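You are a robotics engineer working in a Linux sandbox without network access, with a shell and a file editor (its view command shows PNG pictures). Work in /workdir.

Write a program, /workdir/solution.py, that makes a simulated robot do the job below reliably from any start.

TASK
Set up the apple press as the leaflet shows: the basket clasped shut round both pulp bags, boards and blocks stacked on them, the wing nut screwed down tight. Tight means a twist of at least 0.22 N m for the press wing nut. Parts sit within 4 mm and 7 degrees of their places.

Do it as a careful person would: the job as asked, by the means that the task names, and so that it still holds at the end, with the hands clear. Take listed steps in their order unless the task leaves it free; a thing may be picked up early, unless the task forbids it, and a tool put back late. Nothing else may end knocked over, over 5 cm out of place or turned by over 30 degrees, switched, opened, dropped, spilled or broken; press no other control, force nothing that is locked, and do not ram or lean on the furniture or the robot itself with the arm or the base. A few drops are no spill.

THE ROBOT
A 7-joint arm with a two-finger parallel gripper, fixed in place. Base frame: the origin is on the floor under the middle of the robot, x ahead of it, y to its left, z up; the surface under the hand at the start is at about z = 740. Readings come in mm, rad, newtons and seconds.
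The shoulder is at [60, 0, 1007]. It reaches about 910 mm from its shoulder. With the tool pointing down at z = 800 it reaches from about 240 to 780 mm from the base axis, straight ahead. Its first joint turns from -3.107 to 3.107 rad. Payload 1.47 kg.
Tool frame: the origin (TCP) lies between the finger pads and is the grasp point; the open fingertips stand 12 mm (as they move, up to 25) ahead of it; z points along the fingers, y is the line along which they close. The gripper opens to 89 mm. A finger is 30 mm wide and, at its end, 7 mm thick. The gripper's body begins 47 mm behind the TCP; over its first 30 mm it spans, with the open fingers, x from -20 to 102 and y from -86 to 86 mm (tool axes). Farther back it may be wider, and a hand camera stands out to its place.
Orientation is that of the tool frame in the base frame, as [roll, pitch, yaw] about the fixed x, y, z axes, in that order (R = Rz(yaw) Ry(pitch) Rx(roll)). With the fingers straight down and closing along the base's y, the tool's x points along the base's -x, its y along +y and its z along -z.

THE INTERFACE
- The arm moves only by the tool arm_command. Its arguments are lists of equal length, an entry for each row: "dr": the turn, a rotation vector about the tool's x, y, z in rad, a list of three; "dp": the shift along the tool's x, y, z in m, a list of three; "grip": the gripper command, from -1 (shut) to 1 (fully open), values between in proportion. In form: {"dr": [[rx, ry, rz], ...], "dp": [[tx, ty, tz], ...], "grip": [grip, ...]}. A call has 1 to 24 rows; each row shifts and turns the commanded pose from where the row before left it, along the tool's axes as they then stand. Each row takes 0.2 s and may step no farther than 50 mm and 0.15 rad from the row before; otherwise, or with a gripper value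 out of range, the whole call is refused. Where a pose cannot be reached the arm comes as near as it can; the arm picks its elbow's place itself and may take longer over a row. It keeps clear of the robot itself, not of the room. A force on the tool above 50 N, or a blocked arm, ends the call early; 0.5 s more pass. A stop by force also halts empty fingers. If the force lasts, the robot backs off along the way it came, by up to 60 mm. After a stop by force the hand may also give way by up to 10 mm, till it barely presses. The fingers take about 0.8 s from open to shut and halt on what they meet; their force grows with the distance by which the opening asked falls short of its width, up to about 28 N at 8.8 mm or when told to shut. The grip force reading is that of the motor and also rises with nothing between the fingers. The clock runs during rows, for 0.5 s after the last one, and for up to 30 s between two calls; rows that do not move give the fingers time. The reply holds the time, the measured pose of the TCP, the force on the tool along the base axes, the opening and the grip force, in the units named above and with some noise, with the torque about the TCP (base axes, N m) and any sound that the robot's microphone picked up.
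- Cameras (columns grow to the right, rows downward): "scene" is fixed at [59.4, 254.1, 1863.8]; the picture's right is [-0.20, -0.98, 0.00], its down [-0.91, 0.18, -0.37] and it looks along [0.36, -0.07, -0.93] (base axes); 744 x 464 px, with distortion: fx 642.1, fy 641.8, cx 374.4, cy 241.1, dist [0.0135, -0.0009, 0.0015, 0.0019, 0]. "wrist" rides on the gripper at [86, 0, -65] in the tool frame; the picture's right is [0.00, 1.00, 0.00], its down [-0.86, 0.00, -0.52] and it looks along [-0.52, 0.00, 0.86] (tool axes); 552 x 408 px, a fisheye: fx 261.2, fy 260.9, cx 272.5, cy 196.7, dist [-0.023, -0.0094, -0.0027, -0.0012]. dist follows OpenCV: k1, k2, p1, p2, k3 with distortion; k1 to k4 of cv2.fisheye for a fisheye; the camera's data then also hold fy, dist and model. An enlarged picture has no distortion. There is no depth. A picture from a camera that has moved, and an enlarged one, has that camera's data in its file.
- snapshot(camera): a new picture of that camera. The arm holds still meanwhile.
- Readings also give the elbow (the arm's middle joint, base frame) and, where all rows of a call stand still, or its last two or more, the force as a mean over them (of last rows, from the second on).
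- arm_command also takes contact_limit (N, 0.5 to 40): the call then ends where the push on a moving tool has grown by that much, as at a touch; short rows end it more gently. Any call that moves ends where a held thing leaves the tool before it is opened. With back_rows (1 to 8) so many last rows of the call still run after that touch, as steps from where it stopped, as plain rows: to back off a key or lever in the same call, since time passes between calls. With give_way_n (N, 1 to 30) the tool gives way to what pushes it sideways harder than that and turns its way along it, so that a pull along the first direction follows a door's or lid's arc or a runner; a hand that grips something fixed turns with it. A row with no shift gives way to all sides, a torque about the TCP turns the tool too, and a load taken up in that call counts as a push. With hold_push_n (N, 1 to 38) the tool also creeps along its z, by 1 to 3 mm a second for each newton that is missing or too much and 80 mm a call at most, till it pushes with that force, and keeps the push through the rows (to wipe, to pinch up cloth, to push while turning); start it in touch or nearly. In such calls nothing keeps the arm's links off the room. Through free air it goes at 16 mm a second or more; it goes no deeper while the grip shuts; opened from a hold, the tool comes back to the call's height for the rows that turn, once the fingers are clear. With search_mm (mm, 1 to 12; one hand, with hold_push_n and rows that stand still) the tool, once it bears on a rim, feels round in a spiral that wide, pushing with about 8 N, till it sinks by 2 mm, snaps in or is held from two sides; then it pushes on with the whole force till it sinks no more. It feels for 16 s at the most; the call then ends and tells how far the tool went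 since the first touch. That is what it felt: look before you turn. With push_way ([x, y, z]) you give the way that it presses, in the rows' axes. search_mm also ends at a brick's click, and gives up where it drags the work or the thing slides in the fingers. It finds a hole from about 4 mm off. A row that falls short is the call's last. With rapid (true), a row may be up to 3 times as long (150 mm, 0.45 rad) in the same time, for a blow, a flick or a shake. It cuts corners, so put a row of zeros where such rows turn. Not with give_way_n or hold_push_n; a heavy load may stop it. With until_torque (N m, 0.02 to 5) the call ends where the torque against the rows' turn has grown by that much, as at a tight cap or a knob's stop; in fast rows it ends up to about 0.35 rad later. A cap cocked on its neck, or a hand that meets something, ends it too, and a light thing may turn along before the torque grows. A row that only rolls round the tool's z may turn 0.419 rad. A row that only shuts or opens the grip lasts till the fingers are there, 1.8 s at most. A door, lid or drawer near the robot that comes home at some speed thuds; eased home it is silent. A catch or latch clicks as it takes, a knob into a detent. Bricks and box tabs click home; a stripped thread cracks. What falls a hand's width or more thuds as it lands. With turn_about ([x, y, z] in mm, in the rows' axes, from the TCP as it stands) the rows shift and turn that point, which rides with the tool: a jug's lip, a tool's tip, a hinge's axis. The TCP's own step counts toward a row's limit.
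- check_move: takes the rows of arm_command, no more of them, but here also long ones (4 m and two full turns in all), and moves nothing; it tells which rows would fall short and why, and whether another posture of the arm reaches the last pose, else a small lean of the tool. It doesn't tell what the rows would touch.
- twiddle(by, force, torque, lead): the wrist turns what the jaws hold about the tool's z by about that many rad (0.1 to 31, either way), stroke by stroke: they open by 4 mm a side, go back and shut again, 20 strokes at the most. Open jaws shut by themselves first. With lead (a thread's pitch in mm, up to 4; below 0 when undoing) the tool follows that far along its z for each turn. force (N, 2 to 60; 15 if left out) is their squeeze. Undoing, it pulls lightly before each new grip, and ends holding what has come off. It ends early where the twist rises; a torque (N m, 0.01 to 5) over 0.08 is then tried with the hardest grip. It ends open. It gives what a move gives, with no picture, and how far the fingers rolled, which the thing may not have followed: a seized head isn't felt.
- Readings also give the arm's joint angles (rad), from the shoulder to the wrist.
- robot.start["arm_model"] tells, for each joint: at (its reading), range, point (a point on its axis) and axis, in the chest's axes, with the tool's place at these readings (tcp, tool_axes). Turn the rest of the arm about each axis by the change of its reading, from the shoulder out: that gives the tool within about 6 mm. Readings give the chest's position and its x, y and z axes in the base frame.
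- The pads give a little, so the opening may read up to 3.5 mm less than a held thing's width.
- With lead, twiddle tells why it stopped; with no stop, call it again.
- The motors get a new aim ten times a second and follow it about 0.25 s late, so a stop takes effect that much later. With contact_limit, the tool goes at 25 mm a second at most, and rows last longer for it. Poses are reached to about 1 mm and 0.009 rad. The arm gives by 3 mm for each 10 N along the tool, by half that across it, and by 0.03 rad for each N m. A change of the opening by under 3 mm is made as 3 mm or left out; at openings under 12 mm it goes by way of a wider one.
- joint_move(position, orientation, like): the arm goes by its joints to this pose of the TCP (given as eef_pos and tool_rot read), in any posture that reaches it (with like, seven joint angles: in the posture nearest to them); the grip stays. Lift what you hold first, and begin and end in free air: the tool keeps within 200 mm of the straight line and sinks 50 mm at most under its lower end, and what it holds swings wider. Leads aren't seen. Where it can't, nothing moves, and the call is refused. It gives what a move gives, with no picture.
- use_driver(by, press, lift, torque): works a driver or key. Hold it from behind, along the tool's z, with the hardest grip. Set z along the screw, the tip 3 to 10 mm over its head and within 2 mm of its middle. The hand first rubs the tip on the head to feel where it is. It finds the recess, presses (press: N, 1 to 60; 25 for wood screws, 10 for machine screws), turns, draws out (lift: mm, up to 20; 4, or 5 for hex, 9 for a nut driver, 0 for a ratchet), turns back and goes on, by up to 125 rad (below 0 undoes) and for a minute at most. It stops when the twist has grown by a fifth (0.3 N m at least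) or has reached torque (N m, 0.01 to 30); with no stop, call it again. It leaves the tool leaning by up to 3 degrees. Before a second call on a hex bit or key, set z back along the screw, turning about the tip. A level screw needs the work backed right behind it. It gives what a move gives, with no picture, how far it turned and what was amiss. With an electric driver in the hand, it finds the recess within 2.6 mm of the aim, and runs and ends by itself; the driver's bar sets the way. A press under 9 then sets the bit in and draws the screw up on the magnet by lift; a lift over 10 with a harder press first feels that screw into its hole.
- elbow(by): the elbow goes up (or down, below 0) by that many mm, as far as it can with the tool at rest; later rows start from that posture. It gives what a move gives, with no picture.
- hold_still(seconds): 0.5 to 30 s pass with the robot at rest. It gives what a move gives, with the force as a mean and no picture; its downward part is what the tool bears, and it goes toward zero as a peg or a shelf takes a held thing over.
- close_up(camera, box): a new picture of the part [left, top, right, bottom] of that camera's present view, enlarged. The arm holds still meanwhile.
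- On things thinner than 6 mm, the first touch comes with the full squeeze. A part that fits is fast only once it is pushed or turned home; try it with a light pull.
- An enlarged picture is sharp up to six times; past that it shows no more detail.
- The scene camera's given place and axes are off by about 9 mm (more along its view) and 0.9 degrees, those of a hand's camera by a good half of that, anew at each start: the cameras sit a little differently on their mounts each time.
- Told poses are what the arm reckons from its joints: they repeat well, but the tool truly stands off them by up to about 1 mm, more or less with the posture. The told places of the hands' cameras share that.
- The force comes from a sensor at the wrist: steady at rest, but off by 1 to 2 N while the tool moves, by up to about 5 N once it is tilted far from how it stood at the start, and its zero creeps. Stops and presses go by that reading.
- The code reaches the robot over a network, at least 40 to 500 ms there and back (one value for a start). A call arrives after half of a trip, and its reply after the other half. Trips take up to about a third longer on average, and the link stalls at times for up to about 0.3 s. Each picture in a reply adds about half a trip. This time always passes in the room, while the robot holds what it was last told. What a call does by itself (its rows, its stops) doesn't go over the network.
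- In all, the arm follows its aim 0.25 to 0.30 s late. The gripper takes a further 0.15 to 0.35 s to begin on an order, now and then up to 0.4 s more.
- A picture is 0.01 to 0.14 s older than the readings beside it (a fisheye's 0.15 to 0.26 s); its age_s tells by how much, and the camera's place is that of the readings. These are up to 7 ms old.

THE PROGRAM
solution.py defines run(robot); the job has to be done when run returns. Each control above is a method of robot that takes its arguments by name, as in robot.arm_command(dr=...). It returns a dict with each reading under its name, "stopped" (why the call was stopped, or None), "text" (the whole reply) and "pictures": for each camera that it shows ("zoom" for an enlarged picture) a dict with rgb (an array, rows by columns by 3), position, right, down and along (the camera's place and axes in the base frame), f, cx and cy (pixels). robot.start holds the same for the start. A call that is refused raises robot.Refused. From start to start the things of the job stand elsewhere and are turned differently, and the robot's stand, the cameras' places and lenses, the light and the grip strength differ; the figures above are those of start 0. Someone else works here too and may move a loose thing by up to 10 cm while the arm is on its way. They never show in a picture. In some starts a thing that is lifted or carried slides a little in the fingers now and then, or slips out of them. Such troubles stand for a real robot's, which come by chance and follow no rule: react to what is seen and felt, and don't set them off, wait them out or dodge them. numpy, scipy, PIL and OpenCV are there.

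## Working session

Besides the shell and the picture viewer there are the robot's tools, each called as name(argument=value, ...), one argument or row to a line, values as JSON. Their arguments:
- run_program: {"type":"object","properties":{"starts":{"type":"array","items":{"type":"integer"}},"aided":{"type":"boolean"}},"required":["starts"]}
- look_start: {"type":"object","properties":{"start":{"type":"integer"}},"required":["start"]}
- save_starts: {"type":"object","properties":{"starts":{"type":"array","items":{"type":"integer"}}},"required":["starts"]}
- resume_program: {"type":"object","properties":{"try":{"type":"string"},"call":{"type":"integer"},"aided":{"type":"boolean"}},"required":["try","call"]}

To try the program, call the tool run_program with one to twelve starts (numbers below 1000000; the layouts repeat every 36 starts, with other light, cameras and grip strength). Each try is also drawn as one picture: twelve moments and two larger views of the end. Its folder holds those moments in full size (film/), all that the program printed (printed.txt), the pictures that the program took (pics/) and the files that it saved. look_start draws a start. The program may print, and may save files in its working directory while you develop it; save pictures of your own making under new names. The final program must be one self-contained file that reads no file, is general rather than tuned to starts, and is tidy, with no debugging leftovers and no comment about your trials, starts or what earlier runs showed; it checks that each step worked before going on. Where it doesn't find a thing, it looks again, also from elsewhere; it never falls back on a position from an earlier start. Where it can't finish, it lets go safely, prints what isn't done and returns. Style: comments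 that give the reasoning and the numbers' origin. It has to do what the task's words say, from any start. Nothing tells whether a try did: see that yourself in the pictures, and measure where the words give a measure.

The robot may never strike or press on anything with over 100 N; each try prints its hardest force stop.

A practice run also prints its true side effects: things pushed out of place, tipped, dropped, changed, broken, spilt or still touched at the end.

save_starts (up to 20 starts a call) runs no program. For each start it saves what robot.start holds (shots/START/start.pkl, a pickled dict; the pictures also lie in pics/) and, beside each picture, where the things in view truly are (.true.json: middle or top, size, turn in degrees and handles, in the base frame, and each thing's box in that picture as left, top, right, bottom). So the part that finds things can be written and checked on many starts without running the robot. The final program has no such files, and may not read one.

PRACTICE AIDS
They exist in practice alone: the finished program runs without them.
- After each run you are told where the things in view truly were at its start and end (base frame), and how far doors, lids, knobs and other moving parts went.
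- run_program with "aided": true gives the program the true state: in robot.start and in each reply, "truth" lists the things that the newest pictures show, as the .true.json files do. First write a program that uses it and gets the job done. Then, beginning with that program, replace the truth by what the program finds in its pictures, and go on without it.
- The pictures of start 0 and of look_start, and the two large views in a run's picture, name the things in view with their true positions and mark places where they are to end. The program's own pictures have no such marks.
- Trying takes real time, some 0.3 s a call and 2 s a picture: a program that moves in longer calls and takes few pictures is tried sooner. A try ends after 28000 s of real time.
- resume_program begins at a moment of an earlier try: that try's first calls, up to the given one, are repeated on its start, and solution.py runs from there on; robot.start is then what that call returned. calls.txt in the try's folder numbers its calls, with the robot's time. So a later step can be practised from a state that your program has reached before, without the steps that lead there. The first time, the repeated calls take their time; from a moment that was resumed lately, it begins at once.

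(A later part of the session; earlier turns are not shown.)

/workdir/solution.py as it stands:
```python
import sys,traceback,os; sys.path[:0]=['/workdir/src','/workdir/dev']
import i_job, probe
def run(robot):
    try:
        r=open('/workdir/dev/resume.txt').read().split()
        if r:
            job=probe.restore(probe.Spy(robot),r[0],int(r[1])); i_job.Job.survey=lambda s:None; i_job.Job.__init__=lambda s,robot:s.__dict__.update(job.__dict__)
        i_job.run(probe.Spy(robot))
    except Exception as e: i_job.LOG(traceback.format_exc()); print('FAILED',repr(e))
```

```bash
cd /workdir; kill 18392; sleep 20; cat /tmp/bash_jobs.1000/05554b3b145b/stdout | tail -8; ls /tmp/bash_jobs.1000/05554b3b145b; cat solution.py
```

```text
== fetch clasp [575. -25.] cost 4.0 [0. 0. 0.] [-73.2   0. ]
== clasp cost 6.1 drop 0 [16.8 45. ] [ 91.6 -45. ] [-25.2   0.   45.1]
done
0:80>4 1:62>62![] 2:87>87![] 3:74>4 4:95>4 5:86>4 6:69>69![] 7:85>85![] 8:80>4 9:66>4 10:98>4 11:61>4 12:88>88![] 13:76>4 14:61>4 15:95>4 16:60>4 17:62>62![] 18:75>4 19:71>4 20:86>4 21:80>4 22:76>4 23:60>4 24:81>4 25:72>4 26:79>4 27:65>4 28:92>4 29:88>88![] 30:56>56![] 31:71>4 32:64>4 33:99>99![]
0 [509. 162.] -2 | 1 [397. 540.] -9 | 2 [560.  -1.] 5 | 3 [550.  54.] -8 | 4 [546.   7.] 2 | 5 [416. 422.] 7 | 6 [484. 444.] -8 | 7 [560. -50.] -5 | 8 [559.  99.] -9 | 9 [541. 126.] -7 | 10 [550.  77.] -1 | 11 [380. 476.] -6 | 12 [560.  50.] 1 | 13 [544.  51.] 14 | 14 [555.   3.] 3 | 15 [389. 459.] 16 | 16 [558.  39.] 32 | 17 [553. -21.] 11 | 18 [531. 131.] -7 | 19 [544.  98.] -2 | 20 [398. 450.] 1 | 21 [466. 395.] 1 | 22 [432. 432.] 34 | 23 [549. -17.] 2 | pid
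rc
stderr
stdout
waiter
import sys,traceback; sys.path[:0]=['/workdir/src','/workdir/dev']
import i_job, probe, numpy as np
def run(robot):
    job=i_job.Job(probe.Spy(robot))
    try:
        job.survey(); first=job.berth
        job.berth=first+(-55,-50,0); job.make_room(); print(first,job.berth,job.pan.T[:3,3],np.degrees(i_job.yaw_of(job.pan.T)),len(job.loose))
        if first[1]>100:
            job.berth=first; job.make_room(); print(job.pan.T[:3,3],np.degrees(i_job.yaw_of(job.pan.T)),len(job.loose))
        job.leave(); job.eyes.look()
    except Exception as e: print(traceback.format_exc())
```

run_program(
  starts=[16,22],
)

```text
start 16: the program ran to its end; ended at 228 s after 69 calls; force stops 0; side effects: none; picture: runs/056_start16/film.png
truly, at the start (base frame, mm): press pan middle [549.0, 38.0, 847.0], turned -89.0 degrees; basket half middle [480.0, 263.0, 787.0], turned -80.0 degrees; steel clasp middle [586.0, -290.0, 769.0], turned -79.0 degrees; apple pulp bag middle [465.0, 448.0, 784.0], turned 110.0 degrees; half-moon board middle [331.0, 78.0, 747.0], turned 109.0 degrees; basket half middle [642.0, 266.0, 787.0], turned -91.0 degrees; steel clasp middle [596.0, -340.0, 769.0], turned -79.0 degrees; apple pulp bag middle [356.0, 314.0, 784.0], turned 47.0 degrees; half-moon board middle [321.0, 444.0, 747.0], turned -106.0 degrees; press block middle [329.0, -89.0, 750.0], turned 175.0 degrees; press block middle [469.0, -362.0, 750.0], turned 68.0 degrees; press block middle [556.0, -433.0, 750.0], turned -77.0 degrees; press block middle [516.0, -178.0, 750.0], turned 47.0 degrees; thrust plate middle [349.0, -360.0, 748.0], turned -68.0 degrees; press wing nut middle [373.0, -187.0, 752.0], turned 31.0 degrees
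truly, at the end (base frame, mm): press pan middle [493.0, -7.0, 847.0], turned -88.0 degrees; basket half middle [480.0, 263.0, 787.0], turned -80.0 degrees; steel clasp middle [586.0, -290.0, 769.0], turned -79.0 degrees; apple pulp bag middle [465.0, 448.0, 784.0], turned 110.0 degrees; half-moon board middle [331.0, 78.0, 747.0], turned 109.0 degrees; basket half middle [642.0, 266.0, 787.0], turned -91.0 degrees; steel clasp middle [596.0, -340.0, 769.0], turned -79.0 degrees; apple pulp bag middle [356.0, 314.0, 784.0], turned 47.0 degrees; half-moon board middle [321.0, 444.0, 747.0], turned -106.0 degrees; press block middle [329.0, -89.0, 750.0], turned 175.0 degrees; press block middle [469.0, -362.0, 750.0], turned 68.0 degrees; press block middle [556.0, -433.0, 750.0], turned -77.0 degrees; press block middle [516.0, -178.0, 750.0], turned 47.0 degrees; thrust plate middle [349.0, -360.0, 748.0], turned -68.0 degrees; press wing nut middle [373.0, -187.0, 752.0], turned 31.0 degrees
[557.7  37.9 739.5] [502.7 -12.1 739.5] [501.7  -6.5 739.5] -87.82129179942689 15

start 22: the program ran to its end; ended at 318 s after 92 calls; force stops 0; side effects: none; picture: runs/056_start22/film.png
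truly, at the start (base frame, mm): press pan middle [425.0, 425.0, 847.0], turned -45.0 degrees; basket half middle [217.0, 344.0, 787.0], turned -71.0 degrees; steel clasp middle [714.0, 158.0, 769.0], turned -11.0 degrees; apple pulp bag middle [97.0, 766.0, 784.0], turned 132.0 degrees; half-moon board middle [123.0, 468.0, 747.0], turned -116.0 degrees; basket half middle [250.0, 523.0, 787.0], turned -56.0 degrees; steel clasp middle [763.0, 149.0, 769.0], turned -11.0 degrees; apple pulp bag middle [110.0, 644.0, 784.0], turned 119.0 degrees; half-moon board middle [15.0, 539.0, 747.0], turned 43.0 degrees; press block middle [492.0, 284.0, 750.0], turned 32.0 degrees; press block middle [619.0, 273.0, 750.0], turned -96.0 degrees; press block middle [650.0, 43.0, 750.0], turned 160.0 degrees; press block middle [372.0, 205.0, 750.0], turned 161.0 degrees; thrust plate middle [485.0, 69.0, 748.0], turned 178.0 degrees; press wing nut middle [555.0, 177.0, 752.0], turned 128.0 degrees
truly, at the end (base frame, mm): press pan middle [382.0, 379.0, 847.0], turned -50.0 degrees; basket half middle [217.0, 344.0, 787.0], turned -71.0 degrees; steel clasp middle [714.0, 158.0, 769.0], turned -11.0 degrees; apple pulp bag middle [97.0, 766.0, 784.0], turned 132.0 degrees; half-moon board middle [123.0, 468.0, 747.0], turned -116.0 degrees; basket half middle [250.0, 523.0, 787.0], turned -56.0 degrees; steel clasp middle [763.0, 149.0, 769.0], turned -11.0 degrees; apple pulp bag middle [110.0, 644.0, 784.0], turned 119.0 degrees; half-moon board middle [15.0, 539.0, 747.0], turned 43.0 degrees; press block middle [492.0, 284.0, 750.0], turned 32.0 degrees; press block middle [619.0, 273.0, 750.0], turned -96.0 degrees; press block middle [650.0, 43.0, 750.0], turned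 160.0 degrees; press block middle [372.0, 205.0, 750.0], turned 161.0 degrees; thrust plate middle [485.0, 69.0, 748.0], turned 178.0 degrees; press wing nut middle [555.0, 177.0, 752.0], turned 128.0 degrees
[431.6 432.1 740.5] [376.6 382.1 740.5] [385.1 378.2 740.5] -50.26622785374427 14
[389.8 384.8 740.5] -49.868396267206336 14
```

```bash
cd /workdir; ls runs/056_start22; cat runs/056_start22/log.txt 2>/dev/null | tail -30; sed -n 50,95p runs/056_start22/calls.txt | cut -c1-260
```

```text
calls.txt
film
film.png
log.txt
pics
pics.pks
printed.txt
solution.py
    191.6 [ 325.7  467.4 1031.1] F [-0.3 -0.3  0.1] T [ 6. -3.  1.] gap 88.8 q3,7 [ 1.  -0.8]  
  found pan [384.9 379.  866.9] -1 lean 0 [66.  37.4] 0.92
    202.4 [ 379.5  330.2 1031.4] F [ 0.  -0.3  0.2] T [5. 2. 0.] gap 88.8 q3,7 [0.7 1.3]  
    205.5 [ 398.6  280.9 1054.3] F [-0.4 -0.6  0.4] T [ 6. -3.  1.] gap 88.8 q3,7 [0.8 2. ]  
    210.8 [ 484.9  385.7 1054.4] F [-0.3 -0.4  0.3] T [ 7. -3.  0.] gap 88.8 q3,7 [0.9 0.9]  
    216.7 [ 376.4  478.3 1053.4] F [-0.4 -0.6  0.2] T [ 7. -3.  0.] gap 88.8 q3,7 [ 1.2 -0.4]  
    222.1 [ 286.1  377.3 1054.3] F [-0.3 -0.7  0.4] T [ 8. -2.  0.] gap 88.8 q3,7 [ 2.  -1.6]  
  passed basket [215.6 345.1 787.5] -72 lean 0 [54.7 32.6] 0.78
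  nudge pan [49.1 56.9  0. ] [-27.8   0. ] 3
    235.3 [ 286.   377.3 1054.2] F [-0.2 -0.4  0.1] T [ 6. -3. -1.] gap 14.8 q3,7 [ 2.  -1.6]  
    241.7 [349.4 455.5 848. ] F [-0.3 -0.4  0.1] T [ 7. -3.  0.] gap 14.8 q3,7 [1.  0.4]  
    245.8 [426.9 457.1 841.7] F [-0.3 -0.3  0.1] T [ 5. -6.  0.] gap 14.8 q3,7 [0.7 1.7]  
    248.4 [427.6 457.2 812.5] F [-0.4 -0.4  0.1] T [ 6. -5.  1.] gap 14.8 q3,7 [0.6 1.7]  
    250.2 [427.  456.  812.4] F [-1.6 -2.1  1.1] T [-20.   9. -25.] gap 5.3 q3,7 [0.6 1.7]  
    252.7 [431.  463.6 812.5] F [2.4 2.9 0.1] T [-10.   6.  -1.] gap 4.8 q3,7 [0.6 1.7] stopped in row 9: the force on the tool changed by as much as was asked; the com 
    254.7 [430.2 461.2 811.5] F [ 0.8  1.2 -0.1] T [ 4. -5.  0.] gap 10.9 q3,7 [0.6 1.7]  
    256.5 [430.4 461.6 842.2] F [-0.4 -0.4  0. ] T [ 5. -6.  0.] gap 10.9 q3,7 [0.6 1.7]  
    258.8 [430.7 463.5 841.4] F [ 1.1  2.8 -1.8] T [-11.   1.  -2.] gap 87.6 q3,7 [0.6 1.7]  
    263.5 [ 528.6  400.5 1032.1] F [-0.2 -0.4  0.1] T [ 4. -4.  0.] gap 88.8 q3,7 [0.7 1.2]  
    267.9 [ 475.1  480.2 1033.7] F [ 0.5 -0.5 -0.2] T [12.  8.  2.] gap 88.8 q3,7 [0.9 0.3]  
    272.5 [ 386.8  523.  1031.5] F [-0.3 -0.3  0. ] T [ 7. -6.  0.] gap 88.8 q3,7 [ 1.1 -0.7]  
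  found pan [389.9 385.4 866.9] -1 lean 0 [71.1 36.3] 0.97
    283.3 [ 399.8  349.1 1031.4] F [-0.3 -0.3  0.1] T [ 5. -5.  0.] gap 88.8 q3,7 [0.8 1.3]  
    286.5 [ 403.   286.2 1054.3] F [-0.2 -0.5  0.2] T [ 5. -3. -1.] gap 88.8 q3,7 [0.8 2. ]  
    291.9 [ 488.9  391.4 1053.8] F [-0.1 -0.4  0.4] T [ 8. -2.  0.] gap 88.8 q3,7 [0.9 0.9]  
    297.7 [ 380.4  484.4 1054.3] F [-0.3 -0.4  0.3] T [ 8. -5.  0.] gap 88.8 q3,7 [ 1.2 -0.3]  
    303.2 [ 290.8  382.3 1054.5] F [-0.2 -0.6  0.2] T [ 5.  0. -1.] gap 88.8 q3,7 [ 1.9 -1.6]  
  passed basket [216.6 344.8 787.5] -72 lean 0 [49.5 31.2] 0.71
    316.2 [ 230.3  281.3 1100.7] F [ 0.7 -1.2 -0.1] T [15. 10.  5.] gap 88.8 q3,7 [2.7 0.4]  
    317.1 [ 230.2  281.3 1100.6] F [ 0.8 -0.9 -0.4] T [14. 13.  4.] gap 88.8 q3,7 [2.7 0.4]  
50 176.8 s arm_command
51 181.4 s arm_command
52 181.7 s snapshot
53 186.5 s arm_command
54 186.7 s snapshot
55 191.6 s arm_command
56 191.8 s snapshot
57 202.4 s arm_command
58 205.5 s arm_command
59 205.7 s close_up
60 210.8 s arm_command
61 211.1 s close_up
62 216.7 s arm_command
63 216.9 s close_up
64 222.1 s arm_command
65 222.3 s close_up
66 235.3 s arm_command
67 241.7 s arm_command
68 245.8 s arm_command
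69 248.4 s arm_command
70 250.2 s arm_command
71 252.7 s arm_command
72 254.7 s arm_command
73 256.5 s arm_command
74 258.8 s arm_command
75 263.5 s arm_command
76 263.7 s snapshot
77 267.9 s arm_command
78 268.1 s snapshot
79 272.5 s arm_command
80 272.7 s snapshot
81 283.3 s arm_command
82 286.5 s arm_command
83 286.7 s close_up
84 291.9 s arm_command
85 292.1 s close_up
86 297.7 s arm_command
87 297.9 s close_up
88 303.2 s arm_command
89 303.4 s close_up
90 316.2 s arm_command
91 317.1 s arm_command
92 317.4 s snapshot
```

View /workdir/runs/056_start22/film.png

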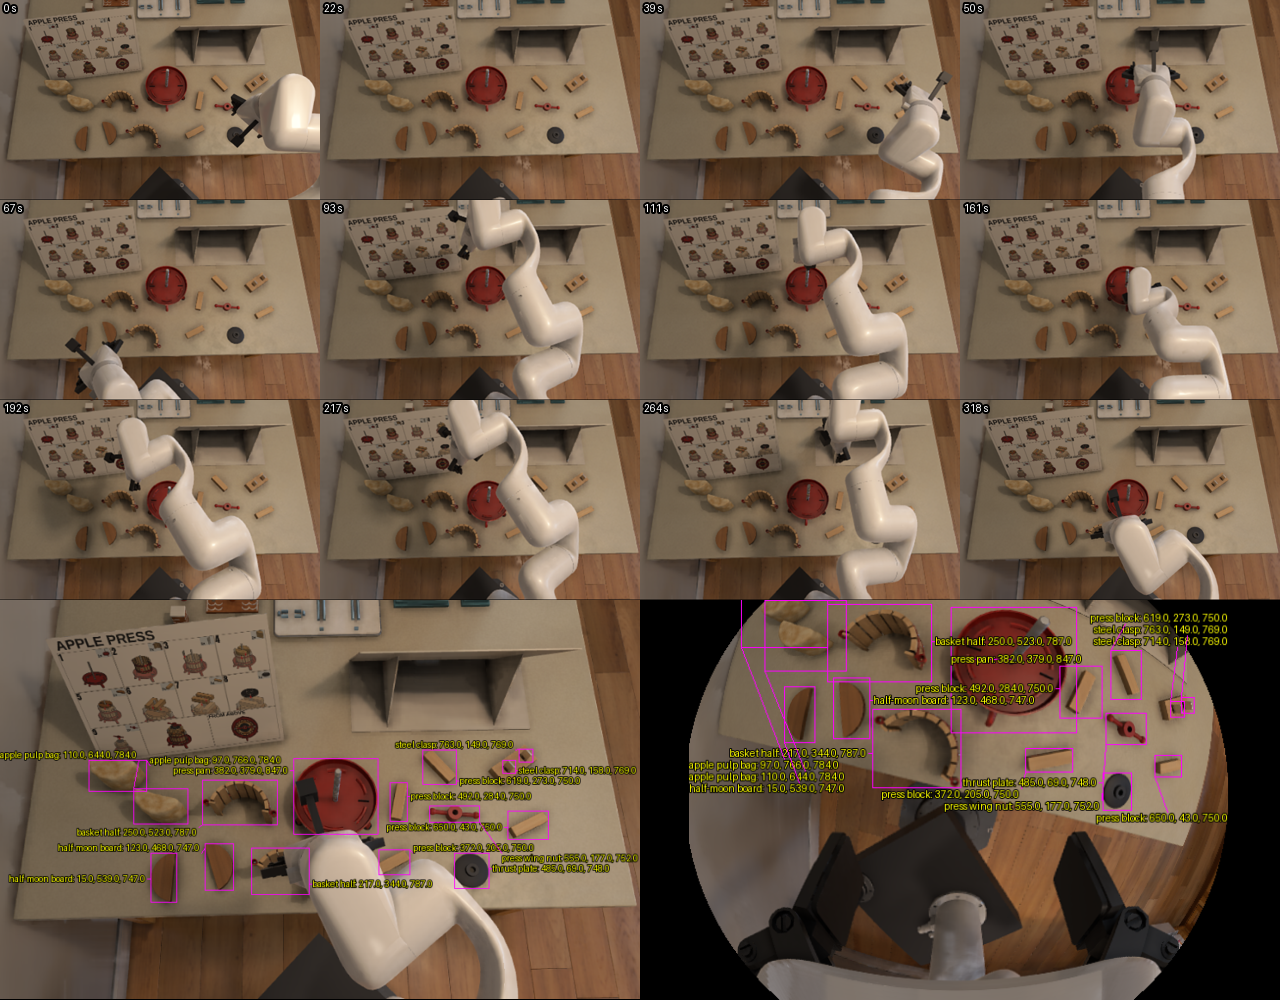

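```bash
cd /workdir; for r in 056_start16 056_start22 055_start1 055_start109; do echo $r; grep -A8 "nudge pan" runs/$r/log.txt | cut -c1-200 | head -10; done; grep -n "LOST\|^==" runs/052_start27/log.txt 2>/dev/null | head; cat runs/052_start27/printed.txt; cat src/d_arm.py
```

```text
056_start16
  nudge pan [-58.  -52.7   0. ] [113.6  -0. ] 3
    146.3 [ 557.5   37.7 1038.8] F [-0.1 -0.3  0. ] T [4. 0. 0.] gap 14.8 q3,7 [0.4 0. ]  
    151.9 [476.    2.6 841.5] F [-0.1 -0.5  0.1] T [ 4. -4.  1.] gap 14.8 q3,7 [ 0.3 -2. ]  
    154.3 [475.6   2.5 810.9] F [-0.1 -0.4  0.2] T [ 5. -3.  0.] gap 14.8 q3,7 [ 0.3 -1.9]  
    156.1 [477.1   2.8 811.7] F [1.9 0.4 0.4] T [ 36. -21.   4.] gap 5.2 q3,7 [ 0.3 -1.9]  
    161.5 [445.3 -23.  813.9] F [ 8.9 11.2  1.9] T [ 29. -35.  40.] gap 4.4 q3,7 [ 0.3 -2.1]  
    165.7 [422.2 -43.7 815.5] F [ 9.3 12.2  3.3] T [ 24. -40.  47.] gap 4.4 q3,7 [ 0.3 -2.2]  
    167.7 [422.1 -43.7 815.5] F [-0.1 -0.3  0. ] T [2. 2. 0.] gap 10.0 q3,7 [ 0.2 -2.2]  
    169.3 [416.  -50.1 841.4] F [-0.1 -0.4  0.2] T [ 4. -2.  0.] gap 10.0 q3,7 [ 0.2 -2.2]  
056_start22
  nudge pan [-58.  -52.7   0. ] [-22.4   0. ] 3
    151.8 [ 432.1  432.4 1040. ] F [-0.2 -0.3  0.1] T [ 4. -2.  1.] gap 14.8 q3,7 [0.8 0.2]  
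    156.4 [397.  348.7 842.6] F [ 0.1 -0.3  0.1] T [5. 2. 1.] gap 14.8 q3,7 [0.6 1.3]  
    159.0 [397.5 349.2 812. ] F [-0.2 -0.4  0.1] T [ 6. -3.  1.] gap 14.8 q3,7 [0.5 1.4]  
    160.7 [398.3 350.3 812.3] F [1.3 1.3 0.1] T [ 25. -20.  -3.] gap 4.8 q3,7 [0.5 1.4]  
    166.3 [367.8 321.5 814.5] F [ 9.1  9.2 -3.2] T [ 40. -28. -31.] gap 4.8 q3,7 [0.6 1.3]  
    170.7 [345.5 300.1 815. ] F [ 9.2  9.8 -1.8] T [ 42. -15. -41.] gap 4.8 q3,7 [0.6 1.3]  
    172.7 [345.6 300.1 815. ] F [ 0.1 -0.2  0.1] T [5. 1. 1.] gap 10.9 q3,7 [0.6 1.3]  
    174.4 [339.9 295.4 841.8] F [-0.1 -0.2 -0.1] T [ 2. -2.  0.] gap 10.9 q3,7 [0.6 1.2]  
--
055_start1
  nudge pan [ -7.3 -11.6   0. ] [-22.4  -0. ] 3
    147.4 [ 396.1  538.3 1038.8] F [ 0.3 -0.1  0.3] T [2. 2. 0.] gap 15.1 q3,7 [0.7 0.2]  
    152.2 [361.8 454.6 840.8] F [0.3 0.1 0.3] T [0. 4. 0.] gap 15.1 q3,7 [0.5 1.6]  
    154.7 [361.8 455.  810.2] F [ 0.3 -0.3  0.3] T [3. 3. 1.] gap 15.1 q3,7 [0.5 1.6]  
    156.6 [362.3 455.9 810.8] F [1.1 1.4 0.3] T [ 24. -12. -10.] gap 5.2 q3,7 [0.5 1.6]  
    159.4 [357.5 447.7 811.3] F [ 6.2 10.4  0.1] T [ 36. -25. -13.] gap 4.9 q3,7 [0.5 1.6]  
    161.6 [357.4 447.7 811.3] F [0.5 0.1 0.2] T [1. 7. 0.] gap 10.7 q3,7 [0.5 1.6]  
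    163.3 [355.4 444.2 840.3] F [ 0.3 -0.1  0.2] T [2. 4. 1.] gap 10.7 q3,7 [0.5 1.6]  
    165.9 [355.4 444.2 840.1] F [ 0.3 -0.1  0.2] T [2. 5. 0.] gap 88.7 q3,7 [0.5 1.6]  
055_start109
  nudge pan [ -7.9 -12.7   0. ] [-22.6   0. ] 3
    152.9 [ 397.7  538.8 1038.9] F [-0.6  0.1  0. ] T [-1. -8.  0.] gap 14.9 q3,7 [0.7 0.2]  
    158.0 [362.9 455.1 841.2] F [-0.5  0.3  0. ] T [-4. -8. -1.] gap 14.9 q3,7 [0.5 1.6]  
    160.6 [363.3 454.9 811.2] F [-0.6  0.2 -0.1] T [-3. -9.  0.] gap 14.9 q3,7 [0.5 1.6]  
    162.4 [363.6 455.6 811.6] F [ 0.   1.4 -0.1] T [ 17. -19.   5.] gap 5.1 q3,7 [0.5 1.6]  
    165.3 [358.2 447.1 812.1] F [ 5.4 11.3 -0.1] T [ 32. -29. -10.] gap 4.9 q3,7 [0.5 1.6]  
    167.3 [358.1 446.9 812.4] F [-0.5  0.5 -0.1] T [-4. -8.  1.] gap 10.8 q3,7 [0.5 1.6]  
    169.2 [355.3 443.  840.8] F [-0.5  0.1 -0.2] T [-2. -8.  0.] gap 10.8 q3,7 [0.5 1.6]  
    171.4 [355.3 443.1 840.6] F [-0.4  0.2 -0.2] T [-2. -5.  0.] gap 88.8 q3,7 [0.5 1.6]  
Stopped, since too much went wrong in one step.
Not done: 1 x bag not in place
Not done: 2 x board not in place
Not done: 2 x block not in place
Not done: 2 x block not in place
Not done: 1 x plate not in place
Not done: 1 x nut not in place
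from b_parts import *  # build: drop
from c_vision import *  # build: drop


# ---------------------------------------------------------------- the arm

FULL_GAP = 88.8


def pointing(yaw, tilt=0.0):
    """A tool orientation with the camera's side toward yaw and the fingers tilted that way from straight down."""
    return (pose(turn=(0, 0, yaw)) @ pose(turn=(np.pi, 0, 0)) @ pose(turn=(0, tilt, 0)))[:3, :3]


def heading(T):
    """The yaw and tilt of a tool pose."""
    yaw = np.arctan2(T[0, 1], -T[1, 1])
    return yaw, np.arctan2(T[:2, 2] @ (np.cos(yaw), np.sin(yaw)), -T[2, 2])


class Reach:
    """Inverse kinematics from the robot's own description of its joints."""

    def __init__(self, start):
        model = start["arm_model"]
        chest = pose(start["chest position"], np.array(start["chest axes"]).T)
        self.at, self.range = np.array(model["at"]), np.array(model["range"])
        self.point, self.axis = apply(chest, model["point"]), np.array(model["axis"]) @ chest[:3, :3].T
        self.axis /= norm(self.axis, axis=1)[:, None]
        self.tool = chest @ pose(model["tcp"], Rotation.from_matrix(np.array(model["tool_axes"]).T).as_matrix())
        self.shoulder = self.point[0]

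    def bearing(self, place):
        return np.arctan2(place[1] - self.shoulder[1], place[0] - self.shoulder[0])

    def _forward(self, joints):
        T, axes, points = np.eye(4), [], []
        turns = Rotation.from_rotvec(self.axis * (joints - self.at)[:, None]).as_matrix()
        for point, axis, turn in zip(self.point, self.axis, turns):
            axes.append(T[:3, :3] @ axis)
            points.append(apply(T, point))
            T = T @ pose(point - turn @ point, turn)
        T = T @ self.tool
        # Places are scaled by 300 mm, the arm's link length, to weigh as much as turns.
        return T, np.r_[np.cross(axes, T[:3, 3] - np.array(points)).T / 300, np.array(axes).T]

    def slack(self, T):
        """How much of the arm's length is left: the wrist lies 247 mm behind the TCP and 76 mm aside,
        and upper arm and forearm stretch to 649 mm."""
        way = T[:3, 3] - 247 * T[:3, 2] - self.shoulder
        ahead = way @ T[:3, 2]
        return 649 - np.hypot(ahead, norm(way - ahead * T[:3, 2]) - 76)

    def joints(self, T, margin=0.12):
        """The elbow-up posture that reaches T with every joint that far inside its range, or None."""
        if self.slack(T) < 8:
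            return None
        bearing = self.bearing(T[:3, 3] - 247 * T[:3, 2])
        joints = np.array([bearing, 0.2, 0, 1.7, 0, 1.4, wrap(bearing - heading(T)[0])])
        for _ in range(40):
            now, slopes = self._forward(joints)
            miss = np.r_[(T[:3, 3] - now[:3, 3]) / 300, turn_of(T @ inv(now))]
            if norm(miss) < 0.002:
                inside = (joints > self.range[:, 0] + margin) & (joints < self.range[:, 1] - margin)
                return joints if inside.all() else None
            # Leaving the upper arm's roll at 0 keeps the elbow straight above the line to the wrist.
            slopes[:, 2] = 0
            step = slopes.T @ np.linalg.solve(slopes @ slopes.T + 1e-3 * np.eye(6), miss)
            joints += step * min(1, 0.5 / np.abs(step).max())
        return None

    def comfortable(self, T):
        """Whether T is in reach with a little to spare."""
        return self.slack(T) > 12 and self.joints(T, 0.05) is not None


class Arm:
    """Moves the tool to poses in the base frame and keeps the latest readings.

    Rows count from the commanded pose, while the joints land on steps of about 1 mm and 0.009 rad.
    So the commanded pose is kept as aim; counting from the measured one would add two such errors.
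    """

    def __init__(self, robot):
        self.robot, self.reach = robot, Reach(robot.start)
        self.grip = 1.0
        self._read(robot.start)
        self.aim = self.T

    def _read(self, reply):
        self.T = pose(reply["eef_pos"], Rotation.from_euler("xyz", reply["tool_rot"]).as_matrix())
        self.gap, self.joints = reply["finger_gap"], np.array(reply["joint angles"])
        self.force, self.torque = np.array(reply.get("mean force", reply["ft_force"])), np.array(reply["ft_torque"])
        # A row that falls short ends its call too, and later rows would count from the wrong pose.
        self.stopped = reply["stopped"] or next((key for key in reply if key.startswith("out of reach")), None)
        LOG("   ", reply["time"], self.T[:3, 3], "F", self.force, "T", self.torque * 100, "gap", self.gap, "q3,7", self.joints[[2, 6]], (self.stopped or "")[:80], {k: v for k, v in reply.items() if k not in KNOWN and not k.startswith("stopped")} or "")  # build: drop
        return self.stopped

    def _arrived(self, aim):
        """Keeps aim as the commanded pose, unless the tool was stopped or has been led elsewhere."""
        off = inv(aim) @ self.T
        astray = norm(off[:3, 3]) > 2 or norm(turn_of(off)) > 0.02
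        self.aim = self.T if self.stopped or astray else aim

    def rows(self, moves, **options):
        """Runs rows, each a pose relative to the one before; returns why they were stopped, or None."""
        for k in range(0, len(moves), 24):
            some = moves[k:k + 24]
            self._read(self.robot.arm_command(dr=[turn_of(move).tolist() for move in some],
                                              dp=[(move[:3, 3] / 1000).tolist() for move in some],
                                              grip=[self.grip] * len(some), **options))
            self._arrived(functools.reduce(np.matmul, some, self.aim))
            if self.stopped:
                break
        return self.stopped

    def go(self, *goals, step=30.0, turn=0.12, rest=1, **options):
        """Goes straight through the poses, at most step mm and turn rad a row, then rests for some rows."""
        path = [self.aim]
        for goal in goals:
            here = path[-1]
            count = int(max(norm(goal[:3, 3] - here[:3, 3]) / step, norm(turn_of(inv(here) @ goal)) / turn)) + 1
            path += [between(here, goal, (k + 1) / count) for k in range(count)]
        return self.rows([inv(a) @ b for a, b in zip(path, path[1:])] + [np.eye(4)] * rest, **options)

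    def move(self, by, **options):
        return self.go(shifted(self.aim, by), **options)

    def jaws(self, gap):
        """Opens to gap mm; 0 grips with full force. Returns the opening reached."""
        self.grip = float(np.clip(2 * gap / FULL_GAP - 1, -1, 1))
        self.rows([np.eye(4)] * 3)
        return self.gap

    def swing(self, T):
        """Goes by the joints to T in the elbow-up posture; returns whether it could."""
        joints = self.reach.joints(T, 0.02)
        if joints is None:
            return False
        angles = Rotation.from_matrix(T[:3, :3]).as_euler("xyz").tolist()
        try:
            self._read(self.robot.joint_move(position=T[:3, 3].tolist(), orientation=angles, like=joints.tolist()))
        except self.robot.Refused as refusal:  # build: plain
            LOG("refused", refusal)  # build: drop
            return False
        self._arrived(T)
        return not self.stopped
```

```bash
cd /workdir; grep -n "found\|passed" runs/056_start22/log.txt | cut -c1-120; grep -c passed runs/049_*/log.txt runs/042_*/log.txt; grep -h "passed" runs/049_*/log.txt runs/042_*/log.txt runs/055*/log.txt runs/056_start16/log.txt | cut -c1-100 | head -40; sed -n 95,200p src/f_find.py
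```

```text
17:  found pan [431.  433.2 866.4] 0 lean 0 [83.1 42.7] 1.13
34:  found board [121.5 471.4 747. ] -117 lean 0 [98.8 72.4] 1.5
35:  found board [ 14.3 541.2 747. ] 43 lean 0 [96.5 69.9] 1.45
36:  found block [373.4 207.7 750. ] 161 lean 0 [94.3 69.1] 1.43
37:  found block [493.9 286.9 750. ] 32 lean 0 [91.1 67.7] 1.39
38:  found block [652.6  44.  750. ] 160 lean 0 [91.5 66.1] 1.38
39:  found block [622.  275.6 750. ] -96 lean 0 [88.5 66. ] 1.35
40:  found holder [740.1 156.  752.5] 169 lean 0 [86.9 65.6] 1.33
41:  found bag [110.2 646.3 785.8] 119 lean 0 [82.5 65.3] 1.28
42:  found bag [ 96.  768.7 785.8] 134 lean 0 [82.  61.1] 1.25
43:  found plate [487.3  69.9 748.5] 2 lean 0 [79.  59.4] 1.21
44:  found nut [556.6 178.6 752.5] 128 lean 0 [78.1 58.7] 1.19
45:  found basket [215.6 346.  787.5] -71 lean 0 [88.  43.5] 1.18
46:  found basket [248.4 525.3 787.5] -56 lean 0 [89.6 39.4] 1.17
60:  found pan [384.9 379.  866.9] -1 lean 0 [66.  37.4] 0.92
66:  passed basket [215.6 345.1 787.5] -72 lean 0 [54.7 32.6] 0.78
80:  found pan [389.9 385.4 866.9] -1 lean 0 [71.1 36.3] 0.97
86:  passed basket [216.6 344.8 787.5] -72 lean 0 [49.5 31.2] 0.71
runs/049_start108/log.txt:1
runs/049_start112/log.txt:0
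runs/049_start113/log.txt:6
runs/049_start115/log.txt:1
runs/049_start116/log.txt:1
runs/049_start117/log.txt:0
runs/049_start121/log.txt:0
runs/049_start122/log.txt:0
runs/049_start124/log.txt:0
runs/049_start125/log.txt:0
runs/042_start37/log.txt:3
runs/042_start39/log.txt:0
runs/042_start40/log.txt:1
runs/042_start41/log.txt:5
runs/042_start44/log.txt:3
runs/042_start45/log.txt:0
runs/042_start51/log.txt:0
runs/042_start54/log.txt:3
runs/042_start59/log.txt:0
  passed block [ 252.3 -291.9  749. ] -90 lean 0 [41.4 37. ] 0.67
  passed board [697.3 238.8 744.8] -62 lean 0 [70.5 41.1] 0.99
  passed block [691.9 223.4 747.8] 118 lean 0 [54.3 44. ] 0.85
  passed block [681.6 243.3 747.8] -63 lean 0 [51.3 41.3] 0.8
  passed holder [687.8 230.7 750.3] 121 lean 0 [56.7 24.6] 0.74
  passed bag [586.7 339.7 783.6] -64 lean 0 [53.9 40. ] 0.82
  passed bag [580.2 332.1 783.6] 122 lean 0 [53.5 37.8] 0.8
  passed block [ 251.4 -315.1  749.4] -90 lean 0 [46.  32.6] 0.69
  passed block [ 249.7 -286.9  748.4] -90 lean 0 [47.5 38.1] 0.74
  passed bag [-88.1 576.5 785.2] 135 lean 0 [44.  35.7] 0.69
  passed bag [-98.8 586.2 785.2] -135 lean 0 [46.  31.4] 0.68
    900.6 [ 406.7  555.3 1041.3] F [ 0.  -0.4  0.6] T [-14.   2.   1.] gap 44.0 q3,7 [0.2 1.8] stopp
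  passed holder [ 541.8 -316.8  751.9] 95 lean 0 [65.5 38.4] 0.92
  passed bag [586.4 341.6 784.7] -64 lean 0 [61.7 49.9] 0.97
  passed bag [-347.2  359.2  784.7] -145 lean 0 [44.8 59.5] 0.86
  passed bag [583.5 343.5 784.7] -62 lean 0 [61.1 50.3] 0.96
  passed bag [-357.3  356.6  784.7] -144 lean 0 [51.2 55.4] 0.9
  passed bag [211.1 208.4 784.7] 135 lean 0 [42.  33.3] 0.65
  passed block [ 251.3 -289.9  748.7] -90 lean 0 [45.6 34.9] 0.7
  passed block [250.5 232.6 748.7] -90 lean 0 [45.8 28.4] 0.66
  passed clasp [ 535.5 -267.8  741. ] 50 lean 90 [47.8 28.2] 0.68
  passed bag [612.4 578.2 785.1] -74 lean 0 [53.8 37.3] 0.8
  passed basket [596.  385.4 786.8] -85 lean 0 [47.1 35.8] 0.72
  passed basket [596.2 385.8 786.8] -84 lean 0 [52.6 37. ] 0.78
  passed block [234.5 263.4 749.4] -44 lean 0 [41.1 41.8] 0.7
  passed block [ 221.1 -256.6  749. ] 0 lean 0 [42.7 41.3] 0.72
  passed block [ 251.  -280.7  749. ] 90 lean 0 [45.8 33.3] 0.69
        """The best poses for a kind of thing: its material inside its outline, and not round it."""
        shape, cuts, found = BULK[kind], [], []
        for height, inside in slices(shape, rest):
            ring = cv2.dilate(inside, cv2.getStructuringElement(cv2.MORPH_ELLIPSE, (7, 7))) - inside
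            cuts.append((self.layer(height, MATERIAL[kind]), inside / inside.sum() - 0.8 * ring / ring.sum()))
        best, yaws = np.full(self.size, -1, np.float32), np.zeros(self.size)
        for yaw in range(0, 360, 8):
            score = 0
            for layer, pattern in cuts:
                turn = cv2.getRotationMatrix2D((len(pattern) // 2,) * 2, yaw, 1)
                turned = cv2.warpAffine(pattern / len(cuts), turn, pattern.shape)
                score = score + cv2.filter2D(layer, -1, turned, borderType=cv2.BORDER_CONSTANT)
            yaws[score > best] = rad(yaw)
            best = np.maximum(best, score)
        peaks = np.argwhere((best == cv2.dilate(best, np.ones((9, 9)))) & (best > least) & self.region)
        for i, j in sorted(peaks.tolist(), key=lambda peak: -best[peak[0], peak[1]])[:count]:
            turned = flat(0, 0, self.table, yaws[i, j]) @ rest
            place = self.low + CELL * np.array([i, j]) - apply(turned, shape.middle)[:2]
            found.append(shifted(turned, (*place, 0)))
        return found


def contrast(thing, views, known):
    """The share of a thing's unhidden silhouette that shows its material, less the share of a rim round it."""
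    if MATERIAL[thing.kind] == STEEL and len(views) > 1:
        # Steel mirrors what is above it, and so stands out in some views only.
        return max(contrast(thing, [view], known) for view in views)
    channels = [WOOD, WARM_WOOD] if MATERIAL[thing.kind] == WOOD else [MATERIAL[thing.kind]]
    sums, areas, whole = np.zeros((2, len(channels))), np.zeros(2), 1
    for view in views:
        inside = view.silhouette(thing.bulk[0].solids, inv(view.T) @ thing.T)
        whole = max(whole, (inside > view.covered).sum())
        width = 2 * int(np.ceil(6 * view.f / norm(thing.middle - view.T[:3, 3]))) + 1
        rim = cv2.dilate(inside, np.ones((width, width))) - cv2.dilate(inside, np.ones((3, 3)))
        for other in known:
            apart = norm(other.middle - thing.middle) - other.shape.radius
            in_front = apart < 350 and other.hides(view.T[:3, 3], thing)
            if in_front or apart < 180:
                covered = view.silhouette(other.bulk[0].solids, inv(view.T) @ other.T) > 0
                rim[covered] = 0
                if in_front:
                    inside[covered] = 0
        for k, mask in enumerate((inside, rim)):
            values = materials(view, mask > view.covered)[channels]
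            sums[k] += values.sum(1)
            areas[k] += values.shape[1]
    # A small remnant proves nothing, so it counts as if half a silhouette had been looked at.
    return (sums[0] / max(areas[0], whole / 2) - sums[1] / (areas[1] + 1)).max()


def rate(thing, views, known, **play):
    """Settles a thing on the edges in the views and tells how well it matches: over 1 if true, under 0.8 if not."""
    thing.T, fit = settle(views, thing.shape, thing.T, [other.bulk for other in known], **play)
    thing.why = contrast(thing, views, known), fit.support  # build: drop
    return contrast(thing, views, known) + 0.7 * fit.support


def steepest(views, place, count):
    """The views that show a place most nearly from above."""
    showing = [view for view in views if view.holds(view.pixels(apply(inv(view.T), [place])))[0]]
    return sorted(showing, key=lambda view: norm(view.T[:2, 3] - place[:2]))[:count]


def crowded(thing, others, depth):
    """Whether a thing would lie that deep in one of the others."""
    return (any(norm(thing.middle - other.middle) < 15 for other in others)
            or clearance(thing.shape, thing.T, [(other.shape, other.T) for other in others]) < -depth)


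def pick_out(chart, wanted, known, least=0.8):
    """Things whose colour and edges both match and that lie clear of the known ones and of each other.

    wanted holds (kind, how many, the poses in which it may rest) triples; least is the rating that they need.
    """
    rated = []
    for kind, count, rests in wanted:
        for T in [T for rest in rests for T in chart.candidates(kind, rest, 12 + 8 * COUNTS.get(kind, 1))]:
            thing = Thing(kind, T)
            views = steepest(chart.views, thing.middle, 3)
            if views and not crowded(thing, known, 8) and contrast(thing, views, known) > 0.25:
                rated.append((rate(thing, views, known), thing))
    found, left = [], {kind: count for kind, count, _ in wanted}
    for rating, thing in sorted(rated, key=lambda entry: -entry[0]):
        if not crowded(thing, known + found, 3):
            LOG("  found" if left[thing.kind] and rating > least else "  passed", thing.kind, thing.middle, f"{np.degrees(yaw_of(thing.T)):.0f} lean {np.degrees(lean_of(thing.T)):.0f}", np.array(thing.why) * 100, round(rating, 2)) if rating > least - 0.15 else 0  # build: drop
            if left[thing.kind] and rating > least:
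                left[thing.kind] -= 1
                found.append(thing)
    return found


def line_maps(view, blur):
    """For eight directions, how much more the edges near each pixel run that way than any other."""
    dx, dy = (cv2.Sobel(view.tones, cv2.CV_32F, *order) / 8 for order in ((1, 0), (0, 1)))
    doubled = cv2.GaussianBlur(np.dstack([(dx * dx - dy * dy).sum(2), 2 * (dx * dy).sum(2)]), (0, 0), 1.5)
    size = norm(doubled, axis=2)
    shown = view.holds(np.indices(size.shape)[::-1].reshape(2, -1).T, 8).reshape(size.shape)
    # Saturating low lets the faint rim of a foot plate count as much as print.
    strength = shown * size / (size + 0.01 ** 2)
    angle = np.arctan2(doubled[..., 1], doubled[..., 0])
    maps = np.array([strength * np.maximum(0, -np.cos(angle - k * np.pi / 4)) ** 4 for k in range(8)], np.float32)
    return np.array([cv2.GaussianBlur(one, (0, 0), blur) for one in maps - maps.mean(0)])


def line_scores(view, lines, places, table):
    """For each (x, y, yaw) of a stand, how well the rims of its board and foot run along edges of a picture."""
```

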